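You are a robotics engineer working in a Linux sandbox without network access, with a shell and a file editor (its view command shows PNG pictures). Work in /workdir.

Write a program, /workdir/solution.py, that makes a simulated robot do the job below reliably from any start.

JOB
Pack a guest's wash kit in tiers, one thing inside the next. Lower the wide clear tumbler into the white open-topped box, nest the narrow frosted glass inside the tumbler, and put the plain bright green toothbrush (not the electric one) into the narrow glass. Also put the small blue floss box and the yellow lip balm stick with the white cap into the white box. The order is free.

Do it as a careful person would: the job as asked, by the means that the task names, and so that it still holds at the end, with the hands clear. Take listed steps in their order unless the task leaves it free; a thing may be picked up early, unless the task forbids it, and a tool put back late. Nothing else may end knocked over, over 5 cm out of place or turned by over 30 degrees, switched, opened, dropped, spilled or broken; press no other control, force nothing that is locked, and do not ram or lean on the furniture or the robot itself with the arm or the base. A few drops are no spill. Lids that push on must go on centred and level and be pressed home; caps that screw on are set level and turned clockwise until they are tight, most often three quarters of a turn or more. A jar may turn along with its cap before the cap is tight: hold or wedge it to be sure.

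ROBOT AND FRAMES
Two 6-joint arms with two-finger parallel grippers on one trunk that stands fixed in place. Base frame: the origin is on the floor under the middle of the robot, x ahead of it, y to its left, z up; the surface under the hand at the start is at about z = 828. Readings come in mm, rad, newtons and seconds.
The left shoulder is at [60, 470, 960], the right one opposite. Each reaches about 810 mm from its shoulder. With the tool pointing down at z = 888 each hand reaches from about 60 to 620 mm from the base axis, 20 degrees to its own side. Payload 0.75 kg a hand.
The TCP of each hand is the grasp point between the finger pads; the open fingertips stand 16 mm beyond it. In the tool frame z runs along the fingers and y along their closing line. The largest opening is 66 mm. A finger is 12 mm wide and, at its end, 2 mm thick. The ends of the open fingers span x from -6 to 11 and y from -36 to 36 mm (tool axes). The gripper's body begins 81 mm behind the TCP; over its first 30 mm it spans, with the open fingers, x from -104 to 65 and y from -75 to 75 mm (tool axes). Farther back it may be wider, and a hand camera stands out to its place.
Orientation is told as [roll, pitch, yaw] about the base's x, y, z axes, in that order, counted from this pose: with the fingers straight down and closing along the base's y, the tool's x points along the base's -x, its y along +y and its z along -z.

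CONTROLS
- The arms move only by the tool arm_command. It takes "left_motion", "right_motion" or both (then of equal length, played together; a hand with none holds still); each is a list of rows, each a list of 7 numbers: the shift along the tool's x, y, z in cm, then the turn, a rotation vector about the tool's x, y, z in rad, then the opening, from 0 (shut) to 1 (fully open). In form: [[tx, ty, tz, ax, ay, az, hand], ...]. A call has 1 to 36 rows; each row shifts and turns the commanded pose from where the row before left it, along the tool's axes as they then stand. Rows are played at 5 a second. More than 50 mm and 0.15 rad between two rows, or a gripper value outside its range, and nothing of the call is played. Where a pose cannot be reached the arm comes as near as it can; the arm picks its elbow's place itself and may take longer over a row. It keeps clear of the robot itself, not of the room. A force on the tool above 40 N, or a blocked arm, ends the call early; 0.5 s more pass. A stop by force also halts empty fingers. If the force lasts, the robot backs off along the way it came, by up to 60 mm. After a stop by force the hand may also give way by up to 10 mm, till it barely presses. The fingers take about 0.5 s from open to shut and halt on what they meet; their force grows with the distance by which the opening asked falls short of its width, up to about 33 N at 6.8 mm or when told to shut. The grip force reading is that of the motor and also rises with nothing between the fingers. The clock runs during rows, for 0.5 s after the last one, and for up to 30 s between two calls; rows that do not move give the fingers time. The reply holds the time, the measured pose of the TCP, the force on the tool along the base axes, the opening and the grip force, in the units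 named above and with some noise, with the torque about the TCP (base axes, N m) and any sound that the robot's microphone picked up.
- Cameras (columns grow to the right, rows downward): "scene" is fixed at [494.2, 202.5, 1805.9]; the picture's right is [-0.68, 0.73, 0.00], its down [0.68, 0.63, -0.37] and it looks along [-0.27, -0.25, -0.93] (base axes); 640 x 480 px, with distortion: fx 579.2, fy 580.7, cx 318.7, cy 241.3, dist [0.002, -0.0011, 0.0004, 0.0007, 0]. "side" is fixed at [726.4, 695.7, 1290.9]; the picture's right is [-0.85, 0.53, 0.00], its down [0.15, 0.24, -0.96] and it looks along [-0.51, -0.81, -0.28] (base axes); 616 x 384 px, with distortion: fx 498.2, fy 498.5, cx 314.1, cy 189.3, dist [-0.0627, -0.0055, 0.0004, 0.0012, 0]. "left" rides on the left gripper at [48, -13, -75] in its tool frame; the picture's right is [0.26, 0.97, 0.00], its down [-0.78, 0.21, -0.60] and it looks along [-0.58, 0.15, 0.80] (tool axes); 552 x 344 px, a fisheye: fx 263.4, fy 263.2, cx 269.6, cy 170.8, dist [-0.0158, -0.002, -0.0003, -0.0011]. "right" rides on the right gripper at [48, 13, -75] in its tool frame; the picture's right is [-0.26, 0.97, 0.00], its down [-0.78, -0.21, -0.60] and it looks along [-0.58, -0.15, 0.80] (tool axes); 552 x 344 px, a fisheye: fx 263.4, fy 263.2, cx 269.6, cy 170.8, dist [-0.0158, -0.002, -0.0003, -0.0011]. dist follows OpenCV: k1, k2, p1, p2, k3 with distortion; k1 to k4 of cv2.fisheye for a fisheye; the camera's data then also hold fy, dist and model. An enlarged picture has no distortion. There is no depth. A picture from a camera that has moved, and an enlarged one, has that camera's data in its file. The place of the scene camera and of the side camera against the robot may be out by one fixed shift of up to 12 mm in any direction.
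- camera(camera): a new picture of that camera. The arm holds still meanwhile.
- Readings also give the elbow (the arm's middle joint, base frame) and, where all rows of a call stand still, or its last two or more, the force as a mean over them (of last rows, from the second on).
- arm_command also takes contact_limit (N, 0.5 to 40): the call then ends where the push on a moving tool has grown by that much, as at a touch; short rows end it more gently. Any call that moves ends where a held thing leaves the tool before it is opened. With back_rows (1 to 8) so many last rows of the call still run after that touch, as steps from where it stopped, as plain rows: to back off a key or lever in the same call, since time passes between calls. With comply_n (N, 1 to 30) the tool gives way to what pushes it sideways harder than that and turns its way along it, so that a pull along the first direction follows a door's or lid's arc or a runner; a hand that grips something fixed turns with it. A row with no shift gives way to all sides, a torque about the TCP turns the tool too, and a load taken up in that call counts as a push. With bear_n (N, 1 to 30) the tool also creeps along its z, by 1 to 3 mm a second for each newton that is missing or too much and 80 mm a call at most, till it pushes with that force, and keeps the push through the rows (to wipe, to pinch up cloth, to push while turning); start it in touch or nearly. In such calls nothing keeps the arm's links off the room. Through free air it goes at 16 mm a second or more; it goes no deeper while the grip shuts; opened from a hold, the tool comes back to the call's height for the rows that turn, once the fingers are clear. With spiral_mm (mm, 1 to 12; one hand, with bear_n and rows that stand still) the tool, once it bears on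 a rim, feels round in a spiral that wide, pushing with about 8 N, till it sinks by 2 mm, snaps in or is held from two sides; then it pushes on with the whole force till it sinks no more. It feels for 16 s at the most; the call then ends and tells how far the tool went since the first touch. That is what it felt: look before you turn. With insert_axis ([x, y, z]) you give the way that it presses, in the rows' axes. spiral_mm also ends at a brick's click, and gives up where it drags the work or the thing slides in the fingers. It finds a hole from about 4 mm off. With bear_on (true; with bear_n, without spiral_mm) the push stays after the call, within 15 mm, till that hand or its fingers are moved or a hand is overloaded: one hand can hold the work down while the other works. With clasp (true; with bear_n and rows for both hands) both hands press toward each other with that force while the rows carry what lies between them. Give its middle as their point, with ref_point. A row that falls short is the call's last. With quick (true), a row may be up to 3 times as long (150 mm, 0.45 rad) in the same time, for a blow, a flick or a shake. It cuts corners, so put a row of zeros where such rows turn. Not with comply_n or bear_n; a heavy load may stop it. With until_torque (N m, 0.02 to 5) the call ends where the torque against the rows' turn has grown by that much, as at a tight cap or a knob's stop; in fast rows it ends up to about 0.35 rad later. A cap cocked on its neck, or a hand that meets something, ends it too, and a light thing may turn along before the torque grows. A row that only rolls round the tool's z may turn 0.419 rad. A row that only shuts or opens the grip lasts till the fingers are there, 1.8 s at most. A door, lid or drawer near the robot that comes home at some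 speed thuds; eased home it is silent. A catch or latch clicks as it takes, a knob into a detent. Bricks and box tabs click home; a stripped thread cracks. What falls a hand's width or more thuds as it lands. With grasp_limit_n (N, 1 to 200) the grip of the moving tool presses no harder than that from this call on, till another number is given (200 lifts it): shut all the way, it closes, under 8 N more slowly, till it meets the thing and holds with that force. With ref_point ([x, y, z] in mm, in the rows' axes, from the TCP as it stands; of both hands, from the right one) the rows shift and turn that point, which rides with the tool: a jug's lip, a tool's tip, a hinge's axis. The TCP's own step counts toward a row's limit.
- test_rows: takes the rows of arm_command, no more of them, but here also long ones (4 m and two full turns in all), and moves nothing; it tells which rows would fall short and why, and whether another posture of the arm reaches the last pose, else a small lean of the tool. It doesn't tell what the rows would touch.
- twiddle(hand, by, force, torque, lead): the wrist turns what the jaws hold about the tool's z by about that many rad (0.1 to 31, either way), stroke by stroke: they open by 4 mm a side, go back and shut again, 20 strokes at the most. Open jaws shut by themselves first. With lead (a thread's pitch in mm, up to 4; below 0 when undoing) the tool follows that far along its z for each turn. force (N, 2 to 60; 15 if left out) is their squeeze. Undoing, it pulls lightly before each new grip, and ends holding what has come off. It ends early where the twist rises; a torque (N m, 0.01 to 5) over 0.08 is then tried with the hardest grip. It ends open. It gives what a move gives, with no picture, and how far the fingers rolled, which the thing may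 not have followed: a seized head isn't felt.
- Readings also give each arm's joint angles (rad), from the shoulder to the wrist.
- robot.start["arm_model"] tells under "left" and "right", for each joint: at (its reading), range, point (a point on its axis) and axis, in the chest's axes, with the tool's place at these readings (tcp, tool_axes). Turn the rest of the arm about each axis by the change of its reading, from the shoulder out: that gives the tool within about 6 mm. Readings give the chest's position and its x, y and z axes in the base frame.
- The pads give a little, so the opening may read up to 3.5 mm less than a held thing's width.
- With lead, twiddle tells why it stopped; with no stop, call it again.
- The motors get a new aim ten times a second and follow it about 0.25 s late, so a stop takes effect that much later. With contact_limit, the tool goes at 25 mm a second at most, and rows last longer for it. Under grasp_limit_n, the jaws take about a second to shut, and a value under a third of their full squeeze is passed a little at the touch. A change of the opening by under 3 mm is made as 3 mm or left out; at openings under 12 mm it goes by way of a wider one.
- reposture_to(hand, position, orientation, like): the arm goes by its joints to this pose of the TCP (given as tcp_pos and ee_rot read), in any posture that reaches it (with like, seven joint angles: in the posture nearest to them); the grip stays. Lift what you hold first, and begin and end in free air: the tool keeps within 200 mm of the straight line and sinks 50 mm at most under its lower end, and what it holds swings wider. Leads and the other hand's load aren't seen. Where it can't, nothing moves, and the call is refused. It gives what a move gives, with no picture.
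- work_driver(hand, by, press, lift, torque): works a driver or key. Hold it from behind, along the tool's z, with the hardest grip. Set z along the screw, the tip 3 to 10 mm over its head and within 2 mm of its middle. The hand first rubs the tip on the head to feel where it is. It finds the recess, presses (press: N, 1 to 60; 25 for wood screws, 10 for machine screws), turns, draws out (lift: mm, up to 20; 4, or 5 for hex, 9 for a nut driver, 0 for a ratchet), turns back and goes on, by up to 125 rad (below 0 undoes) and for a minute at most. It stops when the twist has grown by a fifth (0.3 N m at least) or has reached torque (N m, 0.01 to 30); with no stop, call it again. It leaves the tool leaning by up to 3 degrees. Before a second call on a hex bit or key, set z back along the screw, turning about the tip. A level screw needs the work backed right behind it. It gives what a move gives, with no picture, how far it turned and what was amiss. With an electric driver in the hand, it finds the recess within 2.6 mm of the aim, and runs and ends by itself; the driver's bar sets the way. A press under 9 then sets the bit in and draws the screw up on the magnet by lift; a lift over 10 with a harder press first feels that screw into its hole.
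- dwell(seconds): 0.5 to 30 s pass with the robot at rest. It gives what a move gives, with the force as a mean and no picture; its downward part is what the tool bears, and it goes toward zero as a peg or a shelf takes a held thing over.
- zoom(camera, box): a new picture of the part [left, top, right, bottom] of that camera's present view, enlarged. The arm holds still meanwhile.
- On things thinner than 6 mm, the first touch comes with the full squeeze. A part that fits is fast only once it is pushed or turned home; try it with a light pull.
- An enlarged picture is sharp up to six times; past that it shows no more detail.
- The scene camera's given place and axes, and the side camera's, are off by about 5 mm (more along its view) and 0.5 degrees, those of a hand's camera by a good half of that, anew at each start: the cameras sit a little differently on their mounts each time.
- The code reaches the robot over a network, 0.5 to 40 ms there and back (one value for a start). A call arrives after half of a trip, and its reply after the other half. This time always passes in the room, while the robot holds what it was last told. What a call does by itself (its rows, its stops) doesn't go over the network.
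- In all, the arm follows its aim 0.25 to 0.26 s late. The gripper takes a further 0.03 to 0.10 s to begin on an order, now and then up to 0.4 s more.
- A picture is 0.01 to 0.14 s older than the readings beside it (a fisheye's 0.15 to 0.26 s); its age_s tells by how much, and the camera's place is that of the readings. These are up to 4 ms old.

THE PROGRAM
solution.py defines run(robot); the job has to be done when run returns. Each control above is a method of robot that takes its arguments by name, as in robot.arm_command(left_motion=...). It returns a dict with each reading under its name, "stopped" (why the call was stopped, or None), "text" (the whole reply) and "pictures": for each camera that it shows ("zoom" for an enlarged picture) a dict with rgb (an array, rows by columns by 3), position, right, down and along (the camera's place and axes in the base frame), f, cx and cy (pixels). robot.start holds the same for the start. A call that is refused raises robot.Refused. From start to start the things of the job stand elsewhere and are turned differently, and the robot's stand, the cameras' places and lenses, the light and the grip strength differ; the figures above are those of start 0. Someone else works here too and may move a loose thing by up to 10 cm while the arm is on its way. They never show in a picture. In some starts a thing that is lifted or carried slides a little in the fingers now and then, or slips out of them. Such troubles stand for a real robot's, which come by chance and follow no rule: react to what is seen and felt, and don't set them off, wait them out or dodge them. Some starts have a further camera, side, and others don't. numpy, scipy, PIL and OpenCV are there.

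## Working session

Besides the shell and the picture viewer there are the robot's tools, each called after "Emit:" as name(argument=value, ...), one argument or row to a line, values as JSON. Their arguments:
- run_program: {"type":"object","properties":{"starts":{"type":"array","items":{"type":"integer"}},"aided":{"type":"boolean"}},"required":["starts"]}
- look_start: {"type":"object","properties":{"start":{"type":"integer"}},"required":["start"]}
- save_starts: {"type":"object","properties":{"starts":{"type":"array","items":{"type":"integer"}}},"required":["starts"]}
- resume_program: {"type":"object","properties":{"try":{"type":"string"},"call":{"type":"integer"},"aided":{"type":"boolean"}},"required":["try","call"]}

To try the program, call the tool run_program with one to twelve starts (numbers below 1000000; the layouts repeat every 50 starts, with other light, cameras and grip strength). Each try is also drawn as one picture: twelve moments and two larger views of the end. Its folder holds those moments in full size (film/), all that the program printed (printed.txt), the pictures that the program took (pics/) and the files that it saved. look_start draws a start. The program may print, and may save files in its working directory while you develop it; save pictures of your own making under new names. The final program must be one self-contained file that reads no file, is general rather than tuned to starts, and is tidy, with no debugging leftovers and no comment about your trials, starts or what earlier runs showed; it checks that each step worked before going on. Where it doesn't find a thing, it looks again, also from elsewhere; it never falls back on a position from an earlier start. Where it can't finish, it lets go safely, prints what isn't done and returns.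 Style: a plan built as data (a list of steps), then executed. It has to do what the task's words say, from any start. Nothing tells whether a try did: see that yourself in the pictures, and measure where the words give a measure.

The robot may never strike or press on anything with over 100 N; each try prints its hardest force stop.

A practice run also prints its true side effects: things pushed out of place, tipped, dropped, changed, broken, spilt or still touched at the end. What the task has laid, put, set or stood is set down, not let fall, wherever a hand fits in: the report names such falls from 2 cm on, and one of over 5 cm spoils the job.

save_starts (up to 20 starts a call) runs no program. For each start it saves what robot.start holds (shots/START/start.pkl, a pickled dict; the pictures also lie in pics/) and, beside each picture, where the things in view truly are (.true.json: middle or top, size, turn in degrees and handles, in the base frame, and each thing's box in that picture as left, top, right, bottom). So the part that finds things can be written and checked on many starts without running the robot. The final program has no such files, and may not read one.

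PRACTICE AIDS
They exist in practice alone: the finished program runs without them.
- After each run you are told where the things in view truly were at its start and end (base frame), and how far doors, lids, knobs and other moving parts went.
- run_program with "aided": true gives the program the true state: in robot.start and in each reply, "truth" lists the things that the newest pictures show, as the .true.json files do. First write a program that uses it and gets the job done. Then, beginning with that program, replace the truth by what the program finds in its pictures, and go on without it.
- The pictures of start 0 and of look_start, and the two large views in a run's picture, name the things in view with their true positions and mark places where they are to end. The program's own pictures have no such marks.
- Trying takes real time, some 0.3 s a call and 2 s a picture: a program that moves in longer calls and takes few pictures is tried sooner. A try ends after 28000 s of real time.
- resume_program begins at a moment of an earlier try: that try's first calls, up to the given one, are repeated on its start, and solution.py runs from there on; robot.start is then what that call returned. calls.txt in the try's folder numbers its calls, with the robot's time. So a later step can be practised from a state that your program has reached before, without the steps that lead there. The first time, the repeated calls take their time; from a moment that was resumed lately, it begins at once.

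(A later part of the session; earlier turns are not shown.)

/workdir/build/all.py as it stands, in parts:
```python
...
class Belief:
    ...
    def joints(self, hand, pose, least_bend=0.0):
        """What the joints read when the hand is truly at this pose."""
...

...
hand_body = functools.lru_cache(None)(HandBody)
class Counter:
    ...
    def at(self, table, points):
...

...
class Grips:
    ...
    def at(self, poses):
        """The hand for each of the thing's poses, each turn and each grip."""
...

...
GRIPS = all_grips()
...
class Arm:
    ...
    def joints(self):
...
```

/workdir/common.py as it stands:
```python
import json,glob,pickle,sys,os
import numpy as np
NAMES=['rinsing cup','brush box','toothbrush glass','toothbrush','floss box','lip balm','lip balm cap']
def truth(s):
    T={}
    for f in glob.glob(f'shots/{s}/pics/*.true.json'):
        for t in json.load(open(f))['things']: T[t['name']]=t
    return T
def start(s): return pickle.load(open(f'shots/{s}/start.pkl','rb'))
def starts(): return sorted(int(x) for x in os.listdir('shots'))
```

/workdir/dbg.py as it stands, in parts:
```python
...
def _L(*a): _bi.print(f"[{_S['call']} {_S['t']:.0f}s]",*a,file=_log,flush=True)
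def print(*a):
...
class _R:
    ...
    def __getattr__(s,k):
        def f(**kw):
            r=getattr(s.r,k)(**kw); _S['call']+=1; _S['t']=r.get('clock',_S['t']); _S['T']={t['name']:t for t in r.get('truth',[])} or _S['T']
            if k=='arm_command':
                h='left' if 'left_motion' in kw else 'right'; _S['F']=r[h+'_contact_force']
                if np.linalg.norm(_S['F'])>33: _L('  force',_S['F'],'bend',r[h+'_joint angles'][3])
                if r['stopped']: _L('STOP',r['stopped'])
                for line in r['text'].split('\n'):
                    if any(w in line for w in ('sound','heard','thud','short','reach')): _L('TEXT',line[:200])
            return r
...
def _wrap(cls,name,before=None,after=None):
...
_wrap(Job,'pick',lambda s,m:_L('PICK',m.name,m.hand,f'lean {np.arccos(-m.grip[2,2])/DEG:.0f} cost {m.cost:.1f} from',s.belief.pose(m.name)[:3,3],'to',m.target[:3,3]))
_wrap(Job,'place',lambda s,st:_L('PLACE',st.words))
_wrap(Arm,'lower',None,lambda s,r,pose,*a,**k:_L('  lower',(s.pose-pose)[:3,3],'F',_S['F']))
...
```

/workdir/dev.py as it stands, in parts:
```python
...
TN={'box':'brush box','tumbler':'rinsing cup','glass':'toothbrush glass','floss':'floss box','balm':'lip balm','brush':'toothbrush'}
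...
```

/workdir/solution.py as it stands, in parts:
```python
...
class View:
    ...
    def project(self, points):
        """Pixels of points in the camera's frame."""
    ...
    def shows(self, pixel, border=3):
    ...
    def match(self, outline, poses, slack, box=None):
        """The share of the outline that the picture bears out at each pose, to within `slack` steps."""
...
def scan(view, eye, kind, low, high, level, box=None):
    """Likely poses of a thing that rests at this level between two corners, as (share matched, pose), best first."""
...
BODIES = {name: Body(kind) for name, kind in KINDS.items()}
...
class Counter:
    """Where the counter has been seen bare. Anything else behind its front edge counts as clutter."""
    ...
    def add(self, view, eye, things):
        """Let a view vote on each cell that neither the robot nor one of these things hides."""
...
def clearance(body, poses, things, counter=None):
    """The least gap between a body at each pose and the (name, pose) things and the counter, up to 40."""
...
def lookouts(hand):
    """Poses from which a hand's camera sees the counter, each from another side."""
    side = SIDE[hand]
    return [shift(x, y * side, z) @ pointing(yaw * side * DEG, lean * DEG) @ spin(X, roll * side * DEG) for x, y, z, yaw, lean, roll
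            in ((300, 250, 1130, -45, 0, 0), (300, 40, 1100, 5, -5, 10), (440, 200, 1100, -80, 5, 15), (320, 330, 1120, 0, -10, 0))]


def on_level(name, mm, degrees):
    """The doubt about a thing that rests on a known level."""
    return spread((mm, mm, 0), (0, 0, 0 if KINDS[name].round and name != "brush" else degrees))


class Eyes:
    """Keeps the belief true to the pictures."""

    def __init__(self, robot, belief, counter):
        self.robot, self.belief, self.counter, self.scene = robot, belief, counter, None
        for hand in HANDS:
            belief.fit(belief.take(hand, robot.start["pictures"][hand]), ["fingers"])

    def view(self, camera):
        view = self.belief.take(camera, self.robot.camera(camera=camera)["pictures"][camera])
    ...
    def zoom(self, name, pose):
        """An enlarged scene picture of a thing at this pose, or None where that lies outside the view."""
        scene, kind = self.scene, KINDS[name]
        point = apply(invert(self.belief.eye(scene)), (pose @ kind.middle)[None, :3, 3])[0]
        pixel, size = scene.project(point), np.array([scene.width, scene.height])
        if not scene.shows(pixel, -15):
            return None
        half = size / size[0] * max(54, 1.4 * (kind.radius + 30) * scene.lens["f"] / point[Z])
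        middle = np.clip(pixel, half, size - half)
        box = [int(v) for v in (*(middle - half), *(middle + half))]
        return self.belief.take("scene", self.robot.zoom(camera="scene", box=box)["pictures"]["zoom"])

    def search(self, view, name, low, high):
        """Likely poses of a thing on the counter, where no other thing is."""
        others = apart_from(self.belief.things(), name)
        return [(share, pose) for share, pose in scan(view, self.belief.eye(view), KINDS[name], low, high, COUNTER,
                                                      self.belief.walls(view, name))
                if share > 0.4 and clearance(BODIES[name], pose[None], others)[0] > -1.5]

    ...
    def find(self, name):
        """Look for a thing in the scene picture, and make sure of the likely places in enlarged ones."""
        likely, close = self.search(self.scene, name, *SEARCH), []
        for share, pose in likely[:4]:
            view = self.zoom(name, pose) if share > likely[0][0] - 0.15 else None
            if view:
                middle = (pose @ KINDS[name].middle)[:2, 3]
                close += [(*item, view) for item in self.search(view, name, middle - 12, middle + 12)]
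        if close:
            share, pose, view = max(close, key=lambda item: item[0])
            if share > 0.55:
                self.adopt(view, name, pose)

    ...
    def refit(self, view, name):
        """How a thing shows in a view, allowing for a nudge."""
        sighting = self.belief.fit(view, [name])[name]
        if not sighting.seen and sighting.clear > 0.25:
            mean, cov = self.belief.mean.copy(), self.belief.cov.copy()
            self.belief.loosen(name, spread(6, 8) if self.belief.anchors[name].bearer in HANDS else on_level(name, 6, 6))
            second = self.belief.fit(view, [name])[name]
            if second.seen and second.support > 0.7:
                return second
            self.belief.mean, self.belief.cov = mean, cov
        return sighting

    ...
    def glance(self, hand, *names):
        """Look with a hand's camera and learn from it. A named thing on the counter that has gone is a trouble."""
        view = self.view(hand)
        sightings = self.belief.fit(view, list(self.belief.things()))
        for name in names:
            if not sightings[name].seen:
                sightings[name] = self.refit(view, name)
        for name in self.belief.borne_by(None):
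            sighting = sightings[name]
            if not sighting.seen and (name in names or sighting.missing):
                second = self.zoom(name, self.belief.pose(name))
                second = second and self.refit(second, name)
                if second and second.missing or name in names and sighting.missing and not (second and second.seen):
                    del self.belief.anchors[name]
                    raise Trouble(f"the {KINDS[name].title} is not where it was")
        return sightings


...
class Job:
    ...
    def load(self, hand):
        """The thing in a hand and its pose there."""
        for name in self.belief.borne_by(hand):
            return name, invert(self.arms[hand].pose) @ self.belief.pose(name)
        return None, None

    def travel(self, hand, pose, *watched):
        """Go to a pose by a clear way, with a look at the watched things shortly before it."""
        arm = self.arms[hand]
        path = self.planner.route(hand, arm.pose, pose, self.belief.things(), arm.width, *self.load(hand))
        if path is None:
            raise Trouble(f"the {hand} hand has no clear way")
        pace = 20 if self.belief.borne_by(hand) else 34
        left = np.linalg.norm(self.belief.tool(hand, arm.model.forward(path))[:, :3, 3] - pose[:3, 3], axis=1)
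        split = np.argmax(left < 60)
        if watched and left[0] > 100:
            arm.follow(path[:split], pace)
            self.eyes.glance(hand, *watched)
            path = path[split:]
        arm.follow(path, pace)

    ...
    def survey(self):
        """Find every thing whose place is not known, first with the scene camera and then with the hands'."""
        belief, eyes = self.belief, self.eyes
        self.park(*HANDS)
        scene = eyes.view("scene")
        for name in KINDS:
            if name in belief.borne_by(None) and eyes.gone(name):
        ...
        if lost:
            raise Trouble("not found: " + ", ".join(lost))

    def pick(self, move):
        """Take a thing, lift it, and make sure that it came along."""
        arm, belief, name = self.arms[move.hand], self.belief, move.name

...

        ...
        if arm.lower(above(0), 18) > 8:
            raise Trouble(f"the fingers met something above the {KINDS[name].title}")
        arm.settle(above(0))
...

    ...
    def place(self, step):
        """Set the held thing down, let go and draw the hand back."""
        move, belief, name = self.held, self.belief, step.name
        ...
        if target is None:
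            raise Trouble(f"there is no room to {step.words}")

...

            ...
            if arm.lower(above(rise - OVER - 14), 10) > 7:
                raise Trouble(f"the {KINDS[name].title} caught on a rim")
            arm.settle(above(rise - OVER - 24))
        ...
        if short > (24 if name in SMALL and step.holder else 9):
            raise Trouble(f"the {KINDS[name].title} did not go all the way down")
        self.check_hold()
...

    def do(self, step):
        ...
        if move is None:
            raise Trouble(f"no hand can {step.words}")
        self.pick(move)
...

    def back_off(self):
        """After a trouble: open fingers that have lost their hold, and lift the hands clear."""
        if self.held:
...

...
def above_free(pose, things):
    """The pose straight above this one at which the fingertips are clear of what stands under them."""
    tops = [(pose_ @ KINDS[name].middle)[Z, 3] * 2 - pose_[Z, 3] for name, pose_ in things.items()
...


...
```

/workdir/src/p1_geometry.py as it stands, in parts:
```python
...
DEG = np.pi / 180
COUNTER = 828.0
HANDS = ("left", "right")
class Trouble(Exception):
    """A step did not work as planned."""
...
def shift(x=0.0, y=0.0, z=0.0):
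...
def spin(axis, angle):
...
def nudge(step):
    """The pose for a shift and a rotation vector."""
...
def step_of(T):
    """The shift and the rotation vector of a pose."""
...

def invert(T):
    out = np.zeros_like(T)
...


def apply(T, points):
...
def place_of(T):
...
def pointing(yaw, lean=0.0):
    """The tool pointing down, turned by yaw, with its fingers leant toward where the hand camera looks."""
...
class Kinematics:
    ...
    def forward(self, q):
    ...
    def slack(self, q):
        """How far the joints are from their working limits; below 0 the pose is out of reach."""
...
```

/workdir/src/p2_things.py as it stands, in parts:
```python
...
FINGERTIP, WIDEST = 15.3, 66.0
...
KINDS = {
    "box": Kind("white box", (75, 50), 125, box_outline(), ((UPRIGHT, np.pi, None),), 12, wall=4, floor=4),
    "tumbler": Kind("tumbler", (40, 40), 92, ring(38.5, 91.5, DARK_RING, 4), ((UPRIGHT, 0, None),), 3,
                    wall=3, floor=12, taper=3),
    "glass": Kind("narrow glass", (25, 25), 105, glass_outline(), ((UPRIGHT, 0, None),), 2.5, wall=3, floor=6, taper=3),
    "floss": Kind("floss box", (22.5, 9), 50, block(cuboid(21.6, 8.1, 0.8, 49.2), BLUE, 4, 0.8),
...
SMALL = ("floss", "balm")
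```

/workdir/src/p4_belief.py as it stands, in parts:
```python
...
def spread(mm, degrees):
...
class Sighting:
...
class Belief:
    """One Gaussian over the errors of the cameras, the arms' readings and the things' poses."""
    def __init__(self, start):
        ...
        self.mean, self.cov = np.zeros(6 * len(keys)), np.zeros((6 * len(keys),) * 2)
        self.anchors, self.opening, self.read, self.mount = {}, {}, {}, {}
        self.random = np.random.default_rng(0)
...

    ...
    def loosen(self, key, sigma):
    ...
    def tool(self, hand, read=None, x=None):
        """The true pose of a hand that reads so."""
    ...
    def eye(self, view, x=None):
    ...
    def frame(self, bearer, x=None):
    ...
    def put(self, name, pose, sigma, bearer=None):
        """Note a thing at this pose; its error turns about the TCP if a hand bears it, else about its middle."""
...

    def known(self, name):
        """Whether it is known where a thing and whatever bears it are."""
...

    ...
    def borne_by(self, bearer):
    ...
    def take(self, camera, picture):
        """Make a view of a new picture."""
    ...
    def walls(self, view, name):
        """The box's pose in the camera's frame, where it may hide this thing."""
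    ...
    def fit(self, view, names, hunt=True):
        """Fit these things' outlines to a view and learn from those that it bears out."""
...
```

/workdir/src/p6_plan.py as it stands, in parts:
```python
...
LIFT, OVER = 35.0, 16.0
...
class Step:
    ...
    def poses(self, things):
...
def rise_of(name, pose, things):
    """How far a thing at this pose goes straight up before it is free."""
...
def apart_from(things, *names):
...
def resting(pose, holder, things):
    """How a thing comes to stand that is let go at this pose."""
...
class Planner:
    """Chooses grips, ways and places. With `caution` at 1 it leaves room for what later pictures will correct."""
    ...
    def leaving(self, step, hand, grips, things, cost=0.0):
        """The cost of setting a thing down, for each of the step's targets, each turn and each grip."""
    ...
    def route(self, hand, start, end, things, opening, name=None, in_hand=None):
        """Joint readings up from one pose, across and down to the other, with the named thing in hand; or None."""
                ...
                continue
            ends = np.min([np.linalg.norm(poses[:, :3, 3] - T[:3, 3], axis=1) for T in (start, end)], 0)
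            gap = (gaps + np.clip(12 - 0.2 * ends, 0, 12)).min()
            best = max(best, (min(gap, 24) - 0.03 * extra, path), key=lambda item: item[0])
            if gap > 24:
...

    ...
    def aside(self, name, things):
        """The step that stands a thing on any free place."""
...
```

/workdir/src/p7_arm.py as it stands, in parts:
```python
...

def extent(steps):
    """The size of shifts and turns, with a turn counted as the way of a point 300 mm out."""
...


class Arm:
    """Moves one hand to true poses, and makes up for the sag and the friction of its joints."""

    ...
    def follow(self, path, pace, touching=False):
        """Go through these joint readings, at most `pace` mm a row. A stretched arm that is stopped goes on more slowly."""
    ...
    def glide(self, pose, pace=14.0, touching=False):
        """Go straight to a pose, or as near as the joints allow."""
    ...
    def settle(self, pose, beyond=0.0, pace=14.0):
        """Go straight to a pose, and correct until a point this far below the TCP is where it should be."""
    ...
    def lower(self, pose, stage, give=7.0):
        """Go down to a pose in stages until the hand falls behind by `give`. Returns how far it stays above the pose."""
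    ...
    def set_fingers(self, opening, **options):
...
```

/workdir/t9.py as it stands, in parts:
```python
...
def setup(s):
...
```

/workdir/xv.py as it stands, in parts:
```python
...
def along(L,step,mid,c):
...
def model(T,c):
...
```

View /workdir/v/a.png

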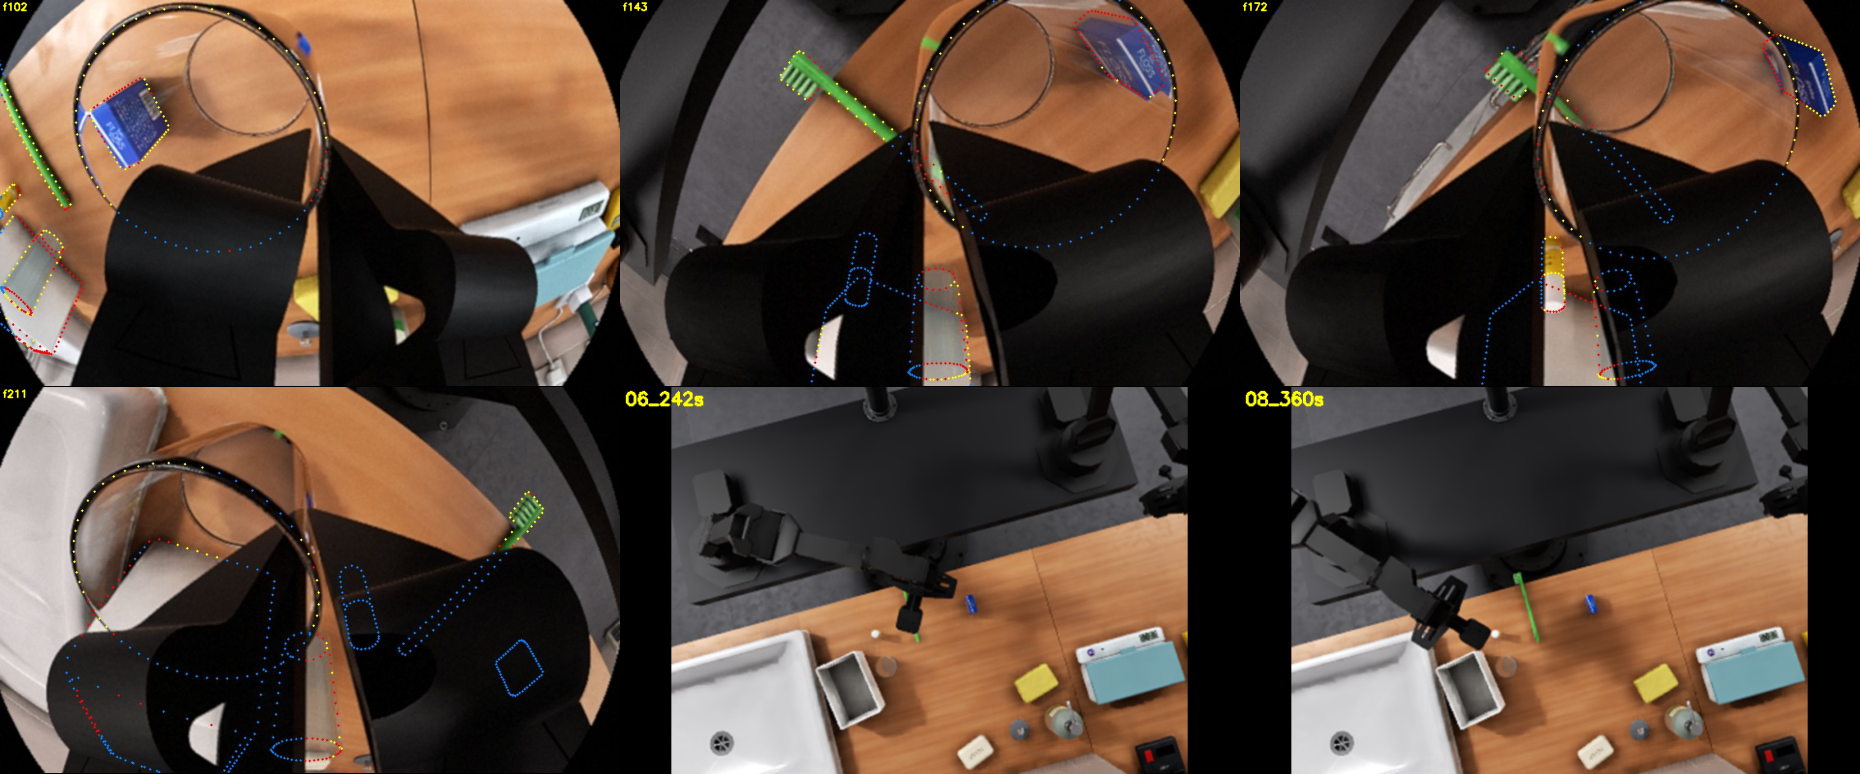

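```bash
cd /workdir && sed -n '/^\[18[0-9] /,/^\[21[0-9] /p' runs/011_start0/log.txt | cut -c1-170 | head -30; echo ...; grep -n -A42 "PICK brush" runs/011_start0/log.txt | cut -c1-170; R=runs/011_start12; Q=runs/011_start14; python3 mont.py v/a.png 3 620 $R/f034.jpg $R/f041.jpg $R/f058.jpg $Q/f199.jpg $Q/f205.jpg $Q/f217.jpg
```

```text
[182 304s]   fingers 44 -> 43.9
[185 315s]   fit l bal:1.0/0.58 bru:1.0/0.83 jump 0.4 
[187 317s]   fit l bal:1.0/0.62 bru:0.9/0.94 jump 0.6 
[188 318s]   settle [1.  0.8 0.8] 0.3
[189 318s]   fit l bal:1.0/0.65 bru:0.9/0.93 jump 0.4 
[191 321s]   lower [-0.1  0.1  0.9] F [2.3, -3.8, 5.9]
[192 322s]   settle [-0.1  0.4  0.7] 0.3
[193 325s]   fingers 0 -> 16.9
[195 326s]   fit l bal:0.8/0.33! bru:0.5/1.00 jump 0.7  held [298.5  40.2 894.8] tilt 0.4 true [305.0, 44.0, 890.0] 1
[195 326s]   fit l bal:0.8/0.33! jump 0.0  held [298.5  40.2 894.8] tilt 0.4 true [305.0, 44.0, 890.0] 1
[195 326s]   fit l bal:0.8/0.26! jump 0.0  held [298.5  40.2 894.8] tilt 0.4 true [305.0, 44.0, 890.0] 1
[195 326s] >> Trouble: the lip balm does not sit in the fingers as it should
[201 348s]   fit s box:0.7/1.00 jump 0.4 
[202 348s]   fit s gla:1.0/0.77 jump 0.0 
[203 348s]   fit s bru:0.9/0.89 jump 0.2 
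[203 348s] PLACE set the lip balm down
[206 359s]   fit l box:0.3/0.77 tum:0.5/0.55 bal:1.0/0.56 jump 1.9  held [400.2 357.7 978.1] tilt 0.2 true [403.0, 361.0, 975.0] 1
[208 361s]   fit l tum:0.3/0.78 bal:1.0/0.74 bru:0.3/0.94 jump 0.8  held [400.9 360.9 901.8] tilt 0.5 true [404.0, 364.0, 899.0] 1
[209 363s]   settle [0.4 0.4 0.4] 0.1
[210 363s]   fit l tum:0.2/0.73? bal:0.9/0.73 bru:0.3/0.95 jump 0.4  held [400.9 359.3 896.2] tilt 0.2 true [404.0, 363.0, 893.0] 0
...
224:[376 608s] PICK brush left lean 70 cost 3.4 from [369.1 -17.5 833. ] to [522.9  57.4 850. ]
225-[377 609s]   fingers 35 -> 34.6
226-[381 625s]   fit l bru:0.7/0.93 jump 0.3 
227-[383 627s]   fit l bru:0.6/0.84 jump 0.4 
228-[385 630s]   settle [ 0.5 -0.1  0.3] 0.3
229-[386 630s]   fit l bru:0.6/0.90 jump 0.4 
230-[388 633s]   lower [0.2 0.4 1.8] F [0.9, -4.4, 7.1]
231-[392 637s]   settle [0.2 0.  1.8] 0.2
232-[393 640s]   fingers 0 -> 9.0
233-[395 641s]   fit l bru:0.4/0.82 jump 1.0  held [275.5 -19.7 864.7] tilt 90.3 true [282.0, -23.0, 864.0] 89
234-[395 641s] PLACE put the toothbrush into the narrow glass
235-[399 658s]   fit l bru:0.3/0.58? jump 0.0  held [ 474.    51.9 1095.4] tilt 7.4 true [483.0, 54.0, 1092.0] 8
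236-[399 658s]   fit l bru:0.3/0.58? jump 0.0  held [ 474.    51.9 1095.4] tilt 7.4 true [483.0, 54.0, 1092.0] 8
237-[399 658s]   fit l bru:0.2/0.93? jump 0.0  held [ 474.    51.9 1095.4] tilt 7.4 true [483.0, 54.0, 1092.0] 8
238-[399 658s]   fit l  jump 0.0 
239-[400 658s]   fit s box:0.3/0.83 jump 0.4 
240-[402 661s]   fit l bru:0.3/0.88 jump 2.2  held [ 520.5   58.6 1065.3] tilt 2.4 true [529.0, 60.0, 1064.0] 3
241-[402 661s]   fit l  jump 0.0 
242-[403 661s]   fit s box:0.7/0.81 jump 0.3 
243-[405 664s]   settle [ 0.2 -0.  -1.4] 0.2
244-[406 664s]   fit l bru:0.3/0.60? jump 0.0  held [ 523.4   55.7 1060.4] tilt 0.1 true [532.0, 58.0, 1058.0] 4
245-[406 664s]   fit l bru:0.3/0.65? jump 0.0  held [ 523.4   55.7 1060.4] tilt 0.1 true [532.0, 58.0, 1058.0] 4
246-[406 664s]   fit l bru:0.3/0.60? jump 0.0  held [ 523.4   55.7 1060.4] tilt 0.1 true [532.0, 58.0, 1058.0] 4
247-[406 664s]   fit l  jump 0.0 
248-[407 664s]   fit s box:0.7/0.94 jump 0.2 
249-[408 666s]   settle [-0.4  0.3 -0.3] 0.4
250-[411 670s]   lower [-0.1  0.1  2.7] F [4.6, -1.8, 6.3]
251-[412 671s]   settle [-0.1 -0.1 -0.1] 0.3
252-[415 675s]   lower [-1.1 -0.1  2.3] F [4.5, -1.9, 5.1]
253-[418 679s]   lower [-0.3 -0.8 11.2] F [3.4, -0.4, 8.6]
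254-[419 680s]   fingers 35 -> 34.9
255-[421 683s]   fit l bru:0.3/0.28? jump 0.0 
256-[421 683s]   fit l bru:0.3/0.28? jump 0.0 
257-[421 683s]   fit l bru:0.3/0.28? jump 0.0 
258-[422 687s] TEXT heard: thud
259-[423 691s] END real 1893 cpu 53
```

View /workdir/v/a.png

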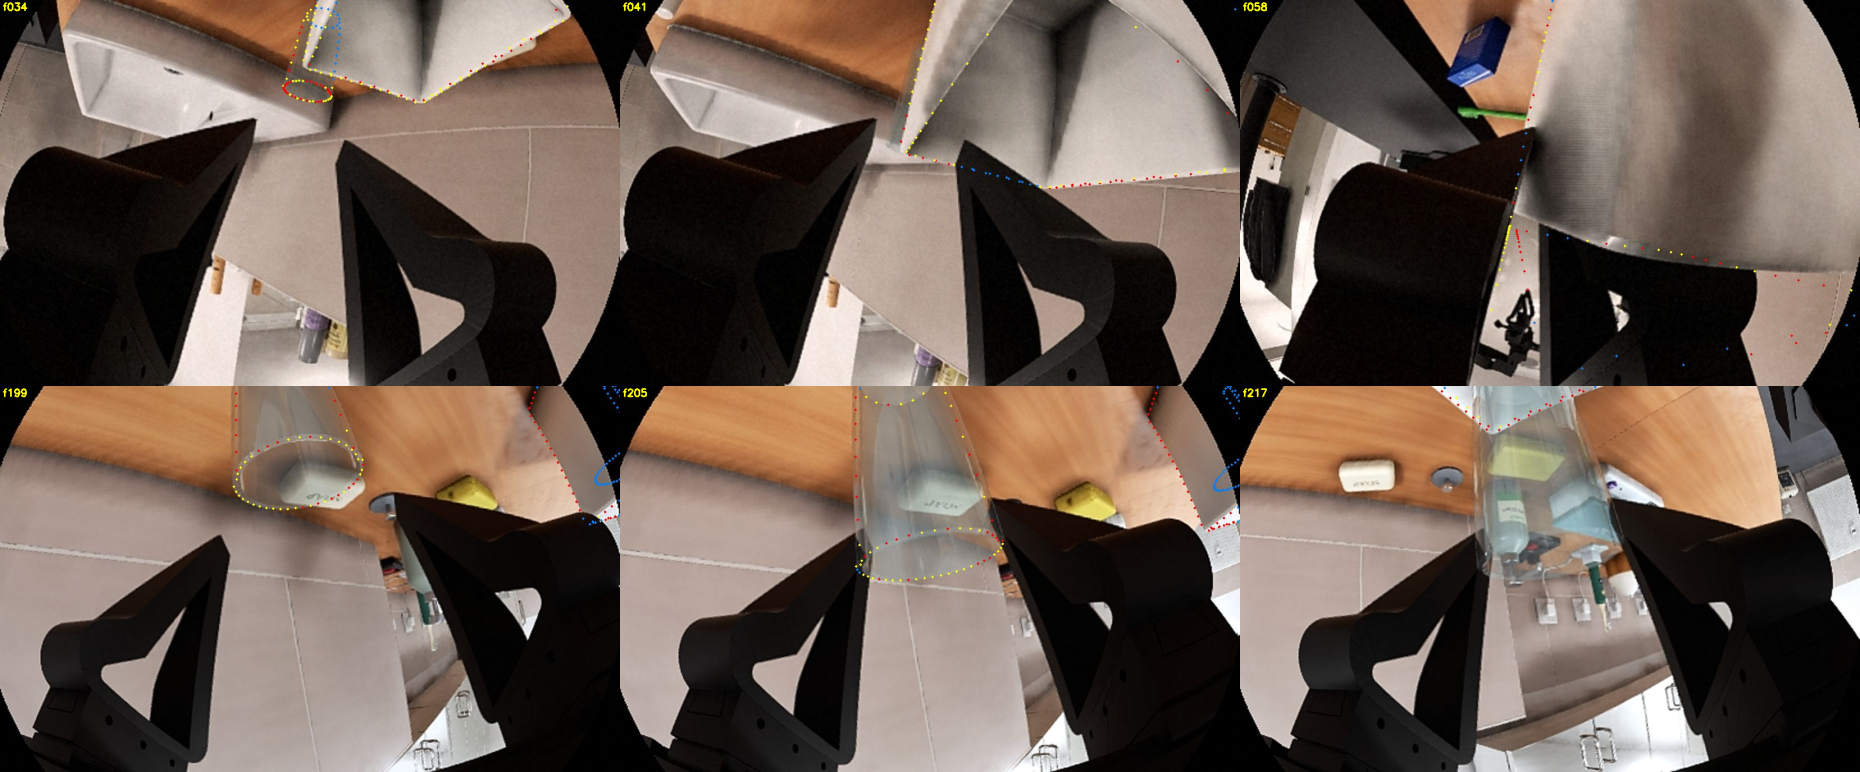

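```bash
cd /workdir && cp -r src src_011 && cat > src/p8_job.py <<'EOF'


# ---------------------------------------------------------------- looking

SEARCH = (180, -420), (780, 420)
SIDE = {"left": 1, "right": -1}
UNSEEN = Sighting(0.0, 0.0, 0)


def parked(hand):
    return shift(300, 480 * SIDE[hand], 1140) @ pointing(0)


def lookouts(hand):
    """Poses from which a hand's camera sees the counter, each from another side."""
    side = SIDE[hand]
    return [shift(x, y * side, z) @ pointing(yaw * side * DEG, lean * DEG) @ spin(X, roll * side * DEG) for x, y, z, yaw, lean, roll
            in ((300, 250, 1130, -45, 0, 0), (300, 40, 1100, 5, -5, 10), (440, 200, 1100, -80, 5, 15), (320, 330, 1120, 0, -10, 0))]


def on_level(name, mm, degrees):
    """The doubt about a thing that rests on a known level."""
    return spread((mm, mm, 0), (0, 0, 0 if KINDS[name].round and name != "brush" else degrees))


class Eyes:
    """Keeps the belief true to the pictures."""

    def __init__(self, robot, belief, counter):
        self.robot, self.belief, self.counter, self.scene = robot, belief, counter, None
        for hand in HANDS:
            belief.fit(belief.take(hand, robot.start["pictures"][hand]), ["fingers"])

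    def view(self, camera):
        view = self.belief.take(camera, self.robot.camera(camera=camera)["pictures"][camera])
        if camera == "scene":
            self.scene = view
        return view

    def zoom(self, name, pose):
        """An enlarged scene picture of a thing at this pose, or None where that lies outside the view."""
        scene, kind = self.scene, KINDS[name]
        point = apply(invert(self.belief.eye(scene)), (pose @ kind.middle)[None, :3, 3])[0]
        pixel, size = scene.project(point), np.array([scene.width, scene.height])
        if not scene.shows(pixel, -15):
            return None
        half = size / size[0] * max(54, 1.4 * (kind.radius + 30) * scene.lens["f"] / point[Z])
        middle = np.clip(pixel, half, size - half)
        box = [int(v) for v in (*(middle - half), *(middle + half))]
        return self.belief.take("scene", self.robot.zoom(camera="scene", box=box)["pictures"]["zoom"])

    def search(self, view, name, low, high):
        """Likely poses of a thing on the counter, where no other thing is."""
        others = apart_from(self.belief.things(), name)
        return [(share, pose) for share, pose in scan(view, self.belief.eye(view), KINDS[name], low, high, COUNTER,
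                                                      self.belief.walls(view, name))
                if share > 0.4 and clearance(BODIES[name], pose[None], others)[0] > -1.5]

    def adopt(self, view, name, pose):
        """Note a thing at this pose if the view bears it out. The box keeps the way round that it had."""
        if name == "box" and self.belief.last.get(name, pose)[:3, X] @ pose[:3, X] < 0:
            pose = pose @ spin(Z, np.pi)
        self.belief.put(name, pose, on_level(name, 30, 15))
        if not self.belief.fit(view, [name], hunt=False)[name].seen:
            del self.belief.anchors[name]

    def find(self, name):
        """Look for a thing in the scene picture, and make sure of the likely places in enlarged ones."""
        likely, close = self.search(self.scene, name, *SEARCH), []
        for share, pose in likely[:4]:
            view = self.zoom(name, pose) if share > likely[0][0] - 0.15 else None
            if view:
                middle = (pose @ KINDS[name].middle)[:2, 3]
                close += [(*item, view) for item in self.search(view, name, middle - 12, middle + 12)]
        if close:
            share, pose, view = max(close, key=lambda item: item[0])
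            if share > 0.55:
                self.adopt(view, name, pose)

    def find_from(self, hand):
        """Look for the lost things in a hand's picture."""
        view = self.view(hand)
        self.belief.fit(view, list(self.belief.things()))
        for name in self.belief.lost():
            found = self.search(view, name, *SEARCH)
            if found and found[0][0] > 0.65:
                self.adopt(view, name, found[0][1])
        self.counter.add(view, self.belief.eye(view), self.belief.things())

    def refit(self, view, name):
        """How a thing shows in a view, allowing for a nudge."""
        sighting = self.belief.fit(view, [name])[name]
        if not sighting.seen and sighting.clear > 0.25:
            mean, cov = self.belief.mean.copy(), self.belief.cov.copy()
            self.belief.loosen(name, spread(6, 8) if self.belief.anchors[name].bearer in HANDS else on_level(name, 6, 6))
            second = self.belief.fit(view, [name])[name]
            if second.seen and second.support > 0.7:
                return second
            self.belief.mean, self.belief.cov = mean, cov
        return sighting

    def closely(self, name):
        """How a thing shows in an enlarged scene picture."""
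        view = self.zoom(name, self.belief.pose(name))
        return self.refit(view, name) if view else UNSEEN

    def audit(self):
        """Take a scene picture and forget the things on the counter that have gone from their places."""
        view, standing = self.view("scene"), self.belief.borne_by(None)
        for name in standing:
            share = view.match(KINDS[name].outline, invert(self.belief.eye(view)) @ self.belief.pose(name)[None], 2.5)[0]
            if share < 0.6 and self.closely(name).missing:
                self.belief.forget(name)
        return [name for name in standing if name not in self.belief.anchors]

    def glance(self, hand, *names):
        """Look with a hand's camera, and with the scene camera where in doubt. Returns the things that were seen."""
        view, seen = self.view(hand), []
        for name, first in self.belief.fit(view, list(self.belief.things())).items():
            named, standing = name in names, name in self.belief.borne_by(None)
            doubted = not first.seen or name == "box" if named else standing and first.missing
            second = self.closely(name) if doubted else UNSEEN
            if named and not first.seen and not second.seen:
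                first = self.refit(view, name)
            if first.seen or second.seen:
                seen.append(name)
            elif standing and (second.missing or named and first.missing):
                self.belief.forget(name)
                raise Trouble(f"the {KINDS[name].title} is not where it was")
        return seen


# ---------------------------------------------------------------- the job

class Job:
    def __init__(self, robot):
        self.belief, self.counter = Belief(robot.start), Counter()
        self.eyes, self.planner = Eyes(robot, self.belief, self.counter), Planner(self.belief, self.counter, 0)
        self.arms = {hand: Arm(robot, self.belief, hand) for hand in HANDS}
        self.home, self.held, self.rounds = None, None, 0

    def load(self, hand):
        """The thing in a hand and its pose there."""
        for name in self.belief.borne_by(hand):
            return name, invert(self.arms[hand].pose) @ self.belief.pose(name)
        return None, None

    def travel(self, hand, pose, *watched):
        """Go to a pose by a clear way, with a look at the watched things shortly before it."""
        arm = self.arms[hand]
        path = self.planner.route(hand, arm.pose, pose, self.belief.things(), arm.width, *self.load(hand))
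        if path is None:
            raise Trouble(f"the {hand} hand has no clear way")
        pace = 20 if self.belief.borne_by(hand) else 34
        left = np.linalg.norm(self.belief.tool(hand, arm.model.forward(path))[:, :3, 3] - pose[:3, 3], axis=1)
        split = np.argmax(left < 60)
        if watched and left[0] > 100:
            arm.follow(path[:split], pace)
            self.eyes.glance(hand, *watched)
            path = path[split:]
        arm.follow(path, pace)

    def park(self, *hands):
        for hand in hands:
            if not self.belief.borne_by(hand) and np.linalg.norm((self.arms[hand].pose - parked(hand))[:3, 3]) > 50:
                self.travel(hand, parked(hand))

    def survey(self):
        """Find every thing whose place is not known, first with the scene camera and then with the free hands'."""
        belief, eyes, first = self.belief, self.eyes, not self.rounds
        self.park(*HANDS)
        eyes.audit()
        for name in belief.lost():
            eyes.find(name)
        self.counter.add(eyes.scene, belief.eye(eyes.scene), belief.things())
        self.rounds += bool(first or belief.lost())
        for hand in HANDS:
            for pose in lookouts(hand):
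                if (first or belief.lost()) and not belief.borne_by(hand):
                    self.travel(hand, pose)
                    eyes.find_from(hand)
            self.park(hand)

    def watch(self):
        for name in self.eyes.audit():
            raise Trouble(f"the {KINDS[name].title} is not where it was")

    def pick(self, move):
        """Take a thing, lift it, and make sure that it came along."""
        arm, belief, name = self.arms[move.hand], self.belief, move.name

        def above(z):
            return shift(z=z) @ belief.pose(name) @ move.grip

        rise = rise_of(name, belief.pose(name), belief.things())
        self.park(*set(HANDS) - {move.hand})
        self.watch()
        arm.set_fingers(move.grips.ready)
        self.travel(move.hand, above(rise + 4), name)
        if name == "brush":    # its handle looks the same when it is pushed along
            belief.loosen(name, on_level(name, 12, 2))
        self.eyes.glance(move.hand, name)
        arm.settle(above(rise - 3))
        self.eyes.glance(move.hand, name)
        if arm.lower(above(0), 18) > 8:
            raise Trouble(f"the fingers met something above the {KINDS[name].title}")
        arm.settle(above(0))
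        if name == "box" and self.home is None:
            self.home = belief.pose("box")
        arm.set_fingers(0, grasp_limit_n=move.grips.force)
        if not max(0.8, move.grips.width - 6) < arm.width < move.grips.width + 3.5:
            arm.set_fingers(move.grips.ready)
            belief.forget(name)
            raise Trouble(f"the fingers missed the {KINDS[name].title}")
        belief.put(name, belief.pose(name), spread(2, 3), move.hand)
        self.held = move
        arm.glide(shift(z=rise) @ arm.pose)
        self.check_hold()
        self.eyes.glance(move.hand, name)

    def holds(self):
        return self.arms[self.held.hand].width > max(0.8, self.held.grips.width / 3)

    def check_hold(self):
        if not self.holds():
            raise Trouble(f"the {KINDS[self.held.name].title} has left the fingers")

    def aim(self, step):
        """The target for the held thing as it now sits in the fingers, in its holder's frame."""
        hand, things = self.held.hand, self.belief.things()
        grips = replace(self.held.grips, poses=invert(self.load(hand)[1])[None], cost=np.zeros(1))
        targets = step.poses(things)[:, None] @ grips.turns
        cost = self.planner.leaving(step, hand, grips, things)[..., 0] + extent(step_of(invert(self.held.target) @ targets)) / 60
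        if not np.isfinite(cost).any():
            raise Trouble(f"there is no room to {step.words}")
        self.held.target = targets[np.unravel_index(cost.argmin(), cost.shape)]
        return invert(self.belief.frame(step.holder)) @ self.held.target

    def place(self, step):
        """Set the held thing down, let go and draw the hand back."""
        move, belief, name = self.held, self.belief, step.name
        arm, watched = self.arms[move.hand], [name] + ["box"] * bool(step.holder)
        target = self.aim(step)

        def above(z):
            return shift(z=z) @ belief.frame(step.holder) @ target @ invert(self.load(move.hand)[1])

        rise = rise_of(name, move.target, belief.things())
        self.travel(move.hand, above(rise + 6), *watched)
        self.watch()
        for _ in range(2):
            belief.loosen(name, spread(1.5, 2))
            self.eyes.glance(move.hand, *watched)
            self.check_hold()
            arm.settle(above(rise), KINDS[name].height * 0.7)
        if step.holder:
            if arm.lower(above(rise - OVER - 14), 10) > 7:
                raise Trouble(f"the {KINDS[name].title} caught on a rim")
            arm.settle(above(rise - OVER - 24))
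        short = arm.lower(above(8), 25) + 8
        if short < 15:
            short = arm.lower(above(-8), 5, 4.5) - 8
        if short > (24 if name in SMALL and step.holder else 17):
            raise Trouble(f"the {KINDS[name].title} did not go all the way down")
        self.check_hold()
        self.let_go(step.holder)

    def let_go(self, holder):
        move, belief = self.held, self.belief
        arm, name = self.arms[move.hand], move.name
        pose, leaning = resting(belief.pose(name), holder, belief.things()), name == "brush" and holder
        arm.set_fingers(WIDEST if leaning else move.grips.loose if holder else move.grips.ready)
        belief.put(name, pose, spread((8, 8, 1), (9, 9, 50)) if leaning else on_level(name, 4, 5), holder)
        self.held = None
        if leaning:    # going up, a finger would lift it by its head
            arm.glide(arm.pose @ shift(z=-65))
        else:
            arm.glide(above_free(arm.pose, belief.things()))
        if name not in self.eyes.glance(move.hand, name):
            self.park(move.hand)
            self.confirm(name)

    def confirm(self, name):
        """Make sure with the scene camera that a thing is where it was put, or at least nowhere else."""
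        if not self.eyes.closely(name).seen:
            print(f"The {KINDS[name].title} does not show where it was put.")

    def do(self, step):
        move = self.planner.move(step, self.belief.things())
        if move is None:
            raise Trouble(f"no hand can {step.words}")
        self.pick(move)
        self.place(step)

    def back_off(self):
        """After a trouble: open fingers that have lost their hold, and lift the hands clear."""
        if self.held and not self.holds():
            move, self.held = self.held, None
            self.belief.forget(move.name)
            self.arms[move.hand].set_fingers(move.grips.loose)
        for hand, arm in self.arms.items():
            name = self.load(hand)[0]
            if name:
                pose = self.belief.pose(name)
                rise = rise_of(name, pose, self.belief.things())
                if rise > LIFT or pose[Z, 3] < COUNTER + LIFT:
                    arm.glide(shift(z=rise) @ arm.pose)
            elif arm.pose[Z, 3] < COUNTER + 150:
                arm.glide(above_free(arm.pose, self.belief.things()))

    def attempt(self):
        self.back_off()
        self.survey()
        if self.held:
            self.place(self.planner.aside(self.held.name, self.belief.things()))
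            self.survey()
        if self.belief.lost():
            raise Trouble("not found: " + ", ".join(KINDS[name].title for name in self.belief.lost()))
        things = self.belief.things()
        plan = Planner(self.belief, self.counter, 1).plan(things, things["box"] if self.home is None else self.home)
        print("Plan:", "; ".join(step.words for step in plan))
        for step in plan:
            self.do(step)
        self.park(*HANDS)
        self.eyes.view("scene")
        for name in KINDS:
            self.confirm(name)


def above_free(pose, things):
    """The pose straight above this one at which the fingertips are clear of what stands under them."""
    tops = [(pose_ @ KINDS[name].middle)[Z, 3] * 2 - pose_[Z, 3] for name, pose_ in things.items()
            if np.linalg.norm((pose_ @ KINDS[name].middle)[:2, 3] - pose[:2, 3]) < max(KINDS[name].half) + 25]
    return shift(z=max([pose[Z, 3] + LIFT] + [top + FINGERTIP + 15 for top in tops]) - pose[Z, 3]) @ pose


def run(robot):
    job = Job(robot)
    for _ in range(10):
        try:
            job.attempt()
            return
        except Trouble as trouble:
            print("Trouble:", trouble)
            if job.rounds > 2:
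                return
EOF
python3 - <<'EOF'
import re
p='/workdir/src/p4_belief.py'; s=open(p).read()
s=s.replace("self.anchors, self.opening, self.read, self.mount = {}, {}, {}, {}","self.anchors, self.last, self.opening, self.read, self.mount = {}, {}, {}, {}, {}")
s=s.replace('''    def known(self, name):''','''    def forget(self, name):
        self.last[name] = self.pose(name)
        del self.anchors[name]

    def lost(self):
        return [name for name in KINDS if name not in self.anchors]

    def known(self, name):''')
open(p,'w').write(s)
p='/workdir/src/p6_plan.py'; s=open(p).read()
old='''            ends = np.min([np.linalg.norm(poses[:, :3, 3] - T[:3, 3], axis=1) for T in (start, end)], 0)
            gap = (gaps + np.clip(12 - 0.2 * ends, 0, 12)).min()
'''
new='''            astray = np.min([extent(step_of(invert(shift(z=poses[:, Z, 3] - T[Z, 3]) @ T) @ poses)) for T in (start, end)], 0)
            gap = (gaps + np.clip(12 - 0.2 * astray, 0, 12))[astray > 8].min(initial=40)
'''
assert old in s
s=s.replace(old,new); open(p,'w').write(s)
p='/workdir/src/p7_arm.py'; s=open(p).read()
old=s[s.index('def extent(steps):'):s.index('class Arm:')]
s=s.replace(old,''); open(p,'w').write(s)
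p='/workdir/src/p1_geometry.py'; s=open(p).read()
s=s.replace('def invert(T):',old+'def invert(T):'); open(p,'w').write(s)
p='/workdir/src/p2_things.py'; s=open(p).read()
s=s.replace("wall=3, floor=6, taper=3","wall=3, floor=8, taper=3"); open(p,'w').write(s)
p='/workdir/dbg.py'; s=open(p).read()
s=s.replace("if r['stopped']: _L('STOP',r['stopped'])","if r['stopped']: _L('STOP',r['stopped'],r[h+'_tcp_pos'],'w',r[h+'_gripper_width'])")
s=s.replace("_wrap(Job,'place',","_wrap(Job,'let_go',lambda s,h:_L('LETGO',s.held.name,s.belief.pose(s.held.name)[:3,3]))\n_wrap(Job,'place',")
open(p,'w').write(s)
EOF
python3 build.py dbg.py && python3 -m pyflakes solution.py 2>/dev/null | head; python3 t9.py 0 3 12 14 18 31
```

```text
0 9s box@440,240,87 l20:2 | tum l0:3 | flo l0:7 | bal@300,40 r10:1 | bal l10:4 | gla@440,80 r40:2 | gla l10:3 | box@502,63,-3 l20:2 | bru l60:3
3 15s box@480,220,100 l30:2 | tum l10:3 | flo l0:6 | bal@340,0 r10:1 | bal l10:4 | gla@360,0 r10:1 | gla l20:4 | box@496,41,160 l10:4 | bru r70:3
12 7s box@440,-180,-105 r30:3 | tum r0:3 | flo@280,0 l0:1 | flo r0:6 | bal r10:4 | gla r20:4 | box@513,-63,-59 r30:3 | bru r70:3
14 8s tum l0:3 | flo l0:6 | bal@260,-60 r0:1 | bal l10:4 | gla r40:6 | bru l70:3
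18 10s no way was found to do the steps that are left
31 27s box@420,-240,-21 r40:3 | tum@380,0 l10:1 | tum r0:3 | flo@360,-20 l20:2 | flo r0:6 | bal r10:5 | gla r10:5 | box@611,-132,38 r40:6 | bru r60:4
```

```bash
cd /workdir && cat > t14.py <<'EOF'
from t9 import *
s=int(sys.argv[1]); b,c,th=setup(s); P=Planner(b,c,1)
print({n:place_of(T)*[1,1,1/DEG] for n,T in th.items()})
a=b.arms['left']; print(a.upper,a.fore,a.hand,a.shoulder)
g=GRIPS['box'][0]
for h in HANDS:
    poses=g.at(th['box'][None])[0,0]; arm=b.arms[h]
    q=b.joints(h,poses); q2=b.joints(h,shift(z=35)@poses); sl=np.minimum(arm.slack(q),arm.slack(q2))
    gap=clearance(hand_body(g.ready),poses,apart_from(th,'box')); gap2=clearance(hand_body(g.ready),poses,[],c)
    for i in np.argsort(-sl)[:10]: print(h,g.poses[i][:3,3],'lean %.0f'%(np.arccos(-poses[i,2,2])/DEG),q2[i],'%.2f %.0f %.0f'%(sl[i],gap[i],gap2[i]))
EOF
python3 t14.py 18
```

```text
{'box': array([598.,  45.,  80.]), 'tumbler': array([357., 233.,  23.]), 'glass': array([ 533., -160.,  116.]), 'floss': array([335.,  89.,  13.]), 'balm': array([ 380., -160.,  -90.]), 'brush': array([426. , -65.5, -90. ])}
305.89014367906657 299.97068190074845 199.71572296642043 [ 60.1 470.  960. ]
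left [ 73.     3.94 114.14] lean 40 [-0.67  0.88  0.78  0.4   0.89 -0.65] 0.40 40 -1
left [ 73.     3.94 120.14] lean 40 [-0.67  0.88  0.76  0.39  0.91 -0.64] 0.38 40 1
left [ 73.     2.12 114.67] lean 30 [-0.64  1.04  0.42  0.24  1.22 -0.49] 0.04 40 1
left [ 73.     2.12 120.67] lean 30 [-0.64  1.04  0.38  0.24  1.25 -0.49] 0.00 40 2
left [  5.64  48.   113.3 ] lean 50 [-0.47  1.16  0.33 -0.84  1.4   1.32] -0.05 40 -2
left [  5.64  48.   119.3 ] lean 50 [-0.47  1.17  0.3  -0.84  1.42  1.3 ] -0.08 40 2
left [  5.24  48.   113.54] lean 10 [-0.65  1.24  0.   -0.16  1.82 -2.09] -0.38 40 40
left [  3.5  48.  114.3] lean 0 [-0.7   1.24  0.    0.    1.9  -2.1 ] -0.38 40 40
left [  3.5  48.  120.3] lean 0 [-0.7   1.24  0.    0.    1.91 -2.1 ] -0.38 40 40
left [  1.66  48.   120.75] lean 10 [-0.75  1.25  0.    0.16  1.98 -2.09] -0.38 40 40
right [  5.24  48.   113.54] lean 10 [ 0.85  1.29  0.   -0.1   1.99 -0.58] -0.38 40 40
right [  3.5  48.  114.3] lean 0 [ 0.82  1.28  0.    0.    1.86 -0.58] -0.38 40 40
right [  1.66  48.   114.75] lean 10 [ 0.79  1.27  0.    0.1   1.73 -0.58] -0.38 40 40
right [ -0.23  48.   114.88] lean 20 [ 0.76  1.27  0.    0.2   1.59 -0.6 ] -0.38 40 40
right [ -2.12  48.   114.67] lean 30 [ 0.73  1.28  0.    0.32  1.44 -0.64] -0.38 40 40
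right [ -3.94  48.   114.14] lean 40 [ 0.7   1.3   0.    0.44  1.3  -0.7 ] -0.38 40 40
right [ -5.64  48.   113.3 ] lean 50 [ 0.67  1.33  0.    0.59  1.16 -0.78] -0.38 40 40
right [  5.24  48.   119.54] lean 10 [ 0.85  1.29  0.   -0.1   2.   -0.58] -0.38 40 40
right [  3.5  48.  120.3] lean 0 [ 0.82  1.27  0.    0.    1.87 -0.58] -0.38 40 40
right [  1.66  48.   120.75] lean 10 [ 0.79  1.26  0.    0.1   1.74 -0.58] -0.38 40 40
```

```bash
cd /workdir && cat > t15.py <<'EOF'
from t9 import *
seen={}
for s in range(0,40,1):
    T=truth(s); e=T['toothbrush']['centre'] if 'toothbrush' in T else None
    if e is None: continue
    for n,t in T.items():
        if n not in TN.values() and 'size' in t: seen.setdefault(n,(np.array(t['centre'][:2])-e[:2],t['size'],t.get('foot_top_z'),t.get('yaw')))
for n,v in seen.items(): print(n,*v)
EOF
python3 t15.py | cut -c1-130
```

```text
lip balm cap [ 46. -90.] [18.0, 18.0, 26.0] [868.0, 894.0] -90.0
soap dispenser [366. 290.] [68.0, 68.0, 134.0] [828.0, 962.0] -90.0
ultraviolet box [282. 490.] [220.0, 138.0, 50.0] [828.0, 878.0] -90.0
rechargeable battery [266. 805.] [13.0, 14.0, 50.0] [828.0, 878.0] -80.0
battery tester [296. 690.] [65.0, 110.0, 41.0] [828.0, 869.0] -84.0
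```

```bash
cd /workdir && cat t13.py t12.py; ls runs/011_start3/pics | head -60 | grep png | tr '\n' ' '
```

```text
from t12 import *
ims=[]
for s in map(int,sys.argv[1:]):
    L=pickle.load(open(f'runs/007_start{s}/log.pkl','rb')); T={t['name']:t for t in L[0][1]['truth']}
    b=Belief(L[0][1]); c=Counter()
    for h in HANDS: b.fit(b.take(h,L[0][1]['pictures'][h]),['fingers'])
    for n,r in zip(['box','tumbler','glass','brush','floss','balm'],[r for k,r in L if k=='zoom']):
        v=b.take('scene',r['pictures']['zoom']); cc=(true_pose(T,n)@KINDS[n].middle)[:2,3]
        F=scan(v,b.eye(v),KINDS[n],cc-30,cc+30,828,b.walls(v,n)); b.put(n,F[0][1],on_level(n,30,15)); b.fit(v,[n],False)
    k=0
    for tag,r in L:
        if tag=='go': b.note(r)
        if tag=='cam':
            h=list(r['pictures'])[0]; v=b.take(h,r['pictures'][h]); k+=1
            if k in (5,6,10,11,12): continue
            if h!='scene': b.fit(v,list(KINDS))
            c.add(v,b.eye(v),b.things())
    ims.append(draw(c,b.things()))
mont(ims,3,'v/a.png',600)
from t9 import *
def load(f):
    d=pickle.load(open(f,'rb')); b=Belief(start(0)); b.mean=d['mean']; c=Counter(); c.__dict__.update(d['counter'])
    for h in HANDS: b.arms[h].__dict__.update(d['arms'][h])
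    return b,c,d['things'],d['home']
def draw(c,th):
    im=cv2.cvtColor(cv2.resize((c.room>0).astype(np.uint8)*120+(c.apart>0).astype(np.uint8)*60,None,fx=4,fy=4,interpolation=0),cv2.COLOR_GRAY2BGR)
    for n,T in th.items():
        for p in (apply(T,BODIES[n].points)[:,:2]-c.CORNER)/5*4+2: cv2.circle(im,(int(p[1]),int(p[0])),1,(0,200,255),-1)
    return im[::-1,::-1].copy()
if __name__=='__main__':
    ims=[]
    for f in sys.argv[1:]:
        b,c,th,home=load(f); ims.append(draw(c,th))
    mont(ims,2,'v/a.png',800)
000_left.png 000_right.png 000_scene.png 000_side.png 004_scene.png 005_zoom.png 006_zoom.png 007_zoom.png 008_zoom.png 009_zoom.png 010_zoom.png 012_zoom.png 013_zoom.png 015_left.png 018_left.png 021_left.png 024_left.png 028_right.png 030_right.png 033_right.png 036_right.png 042_left.png 044_left.png 045_zoom.png 049_scene.png 050_zoom.png 051_zoom.png 052_zoom.png 053_zoom.png 054_zoom.png 
```

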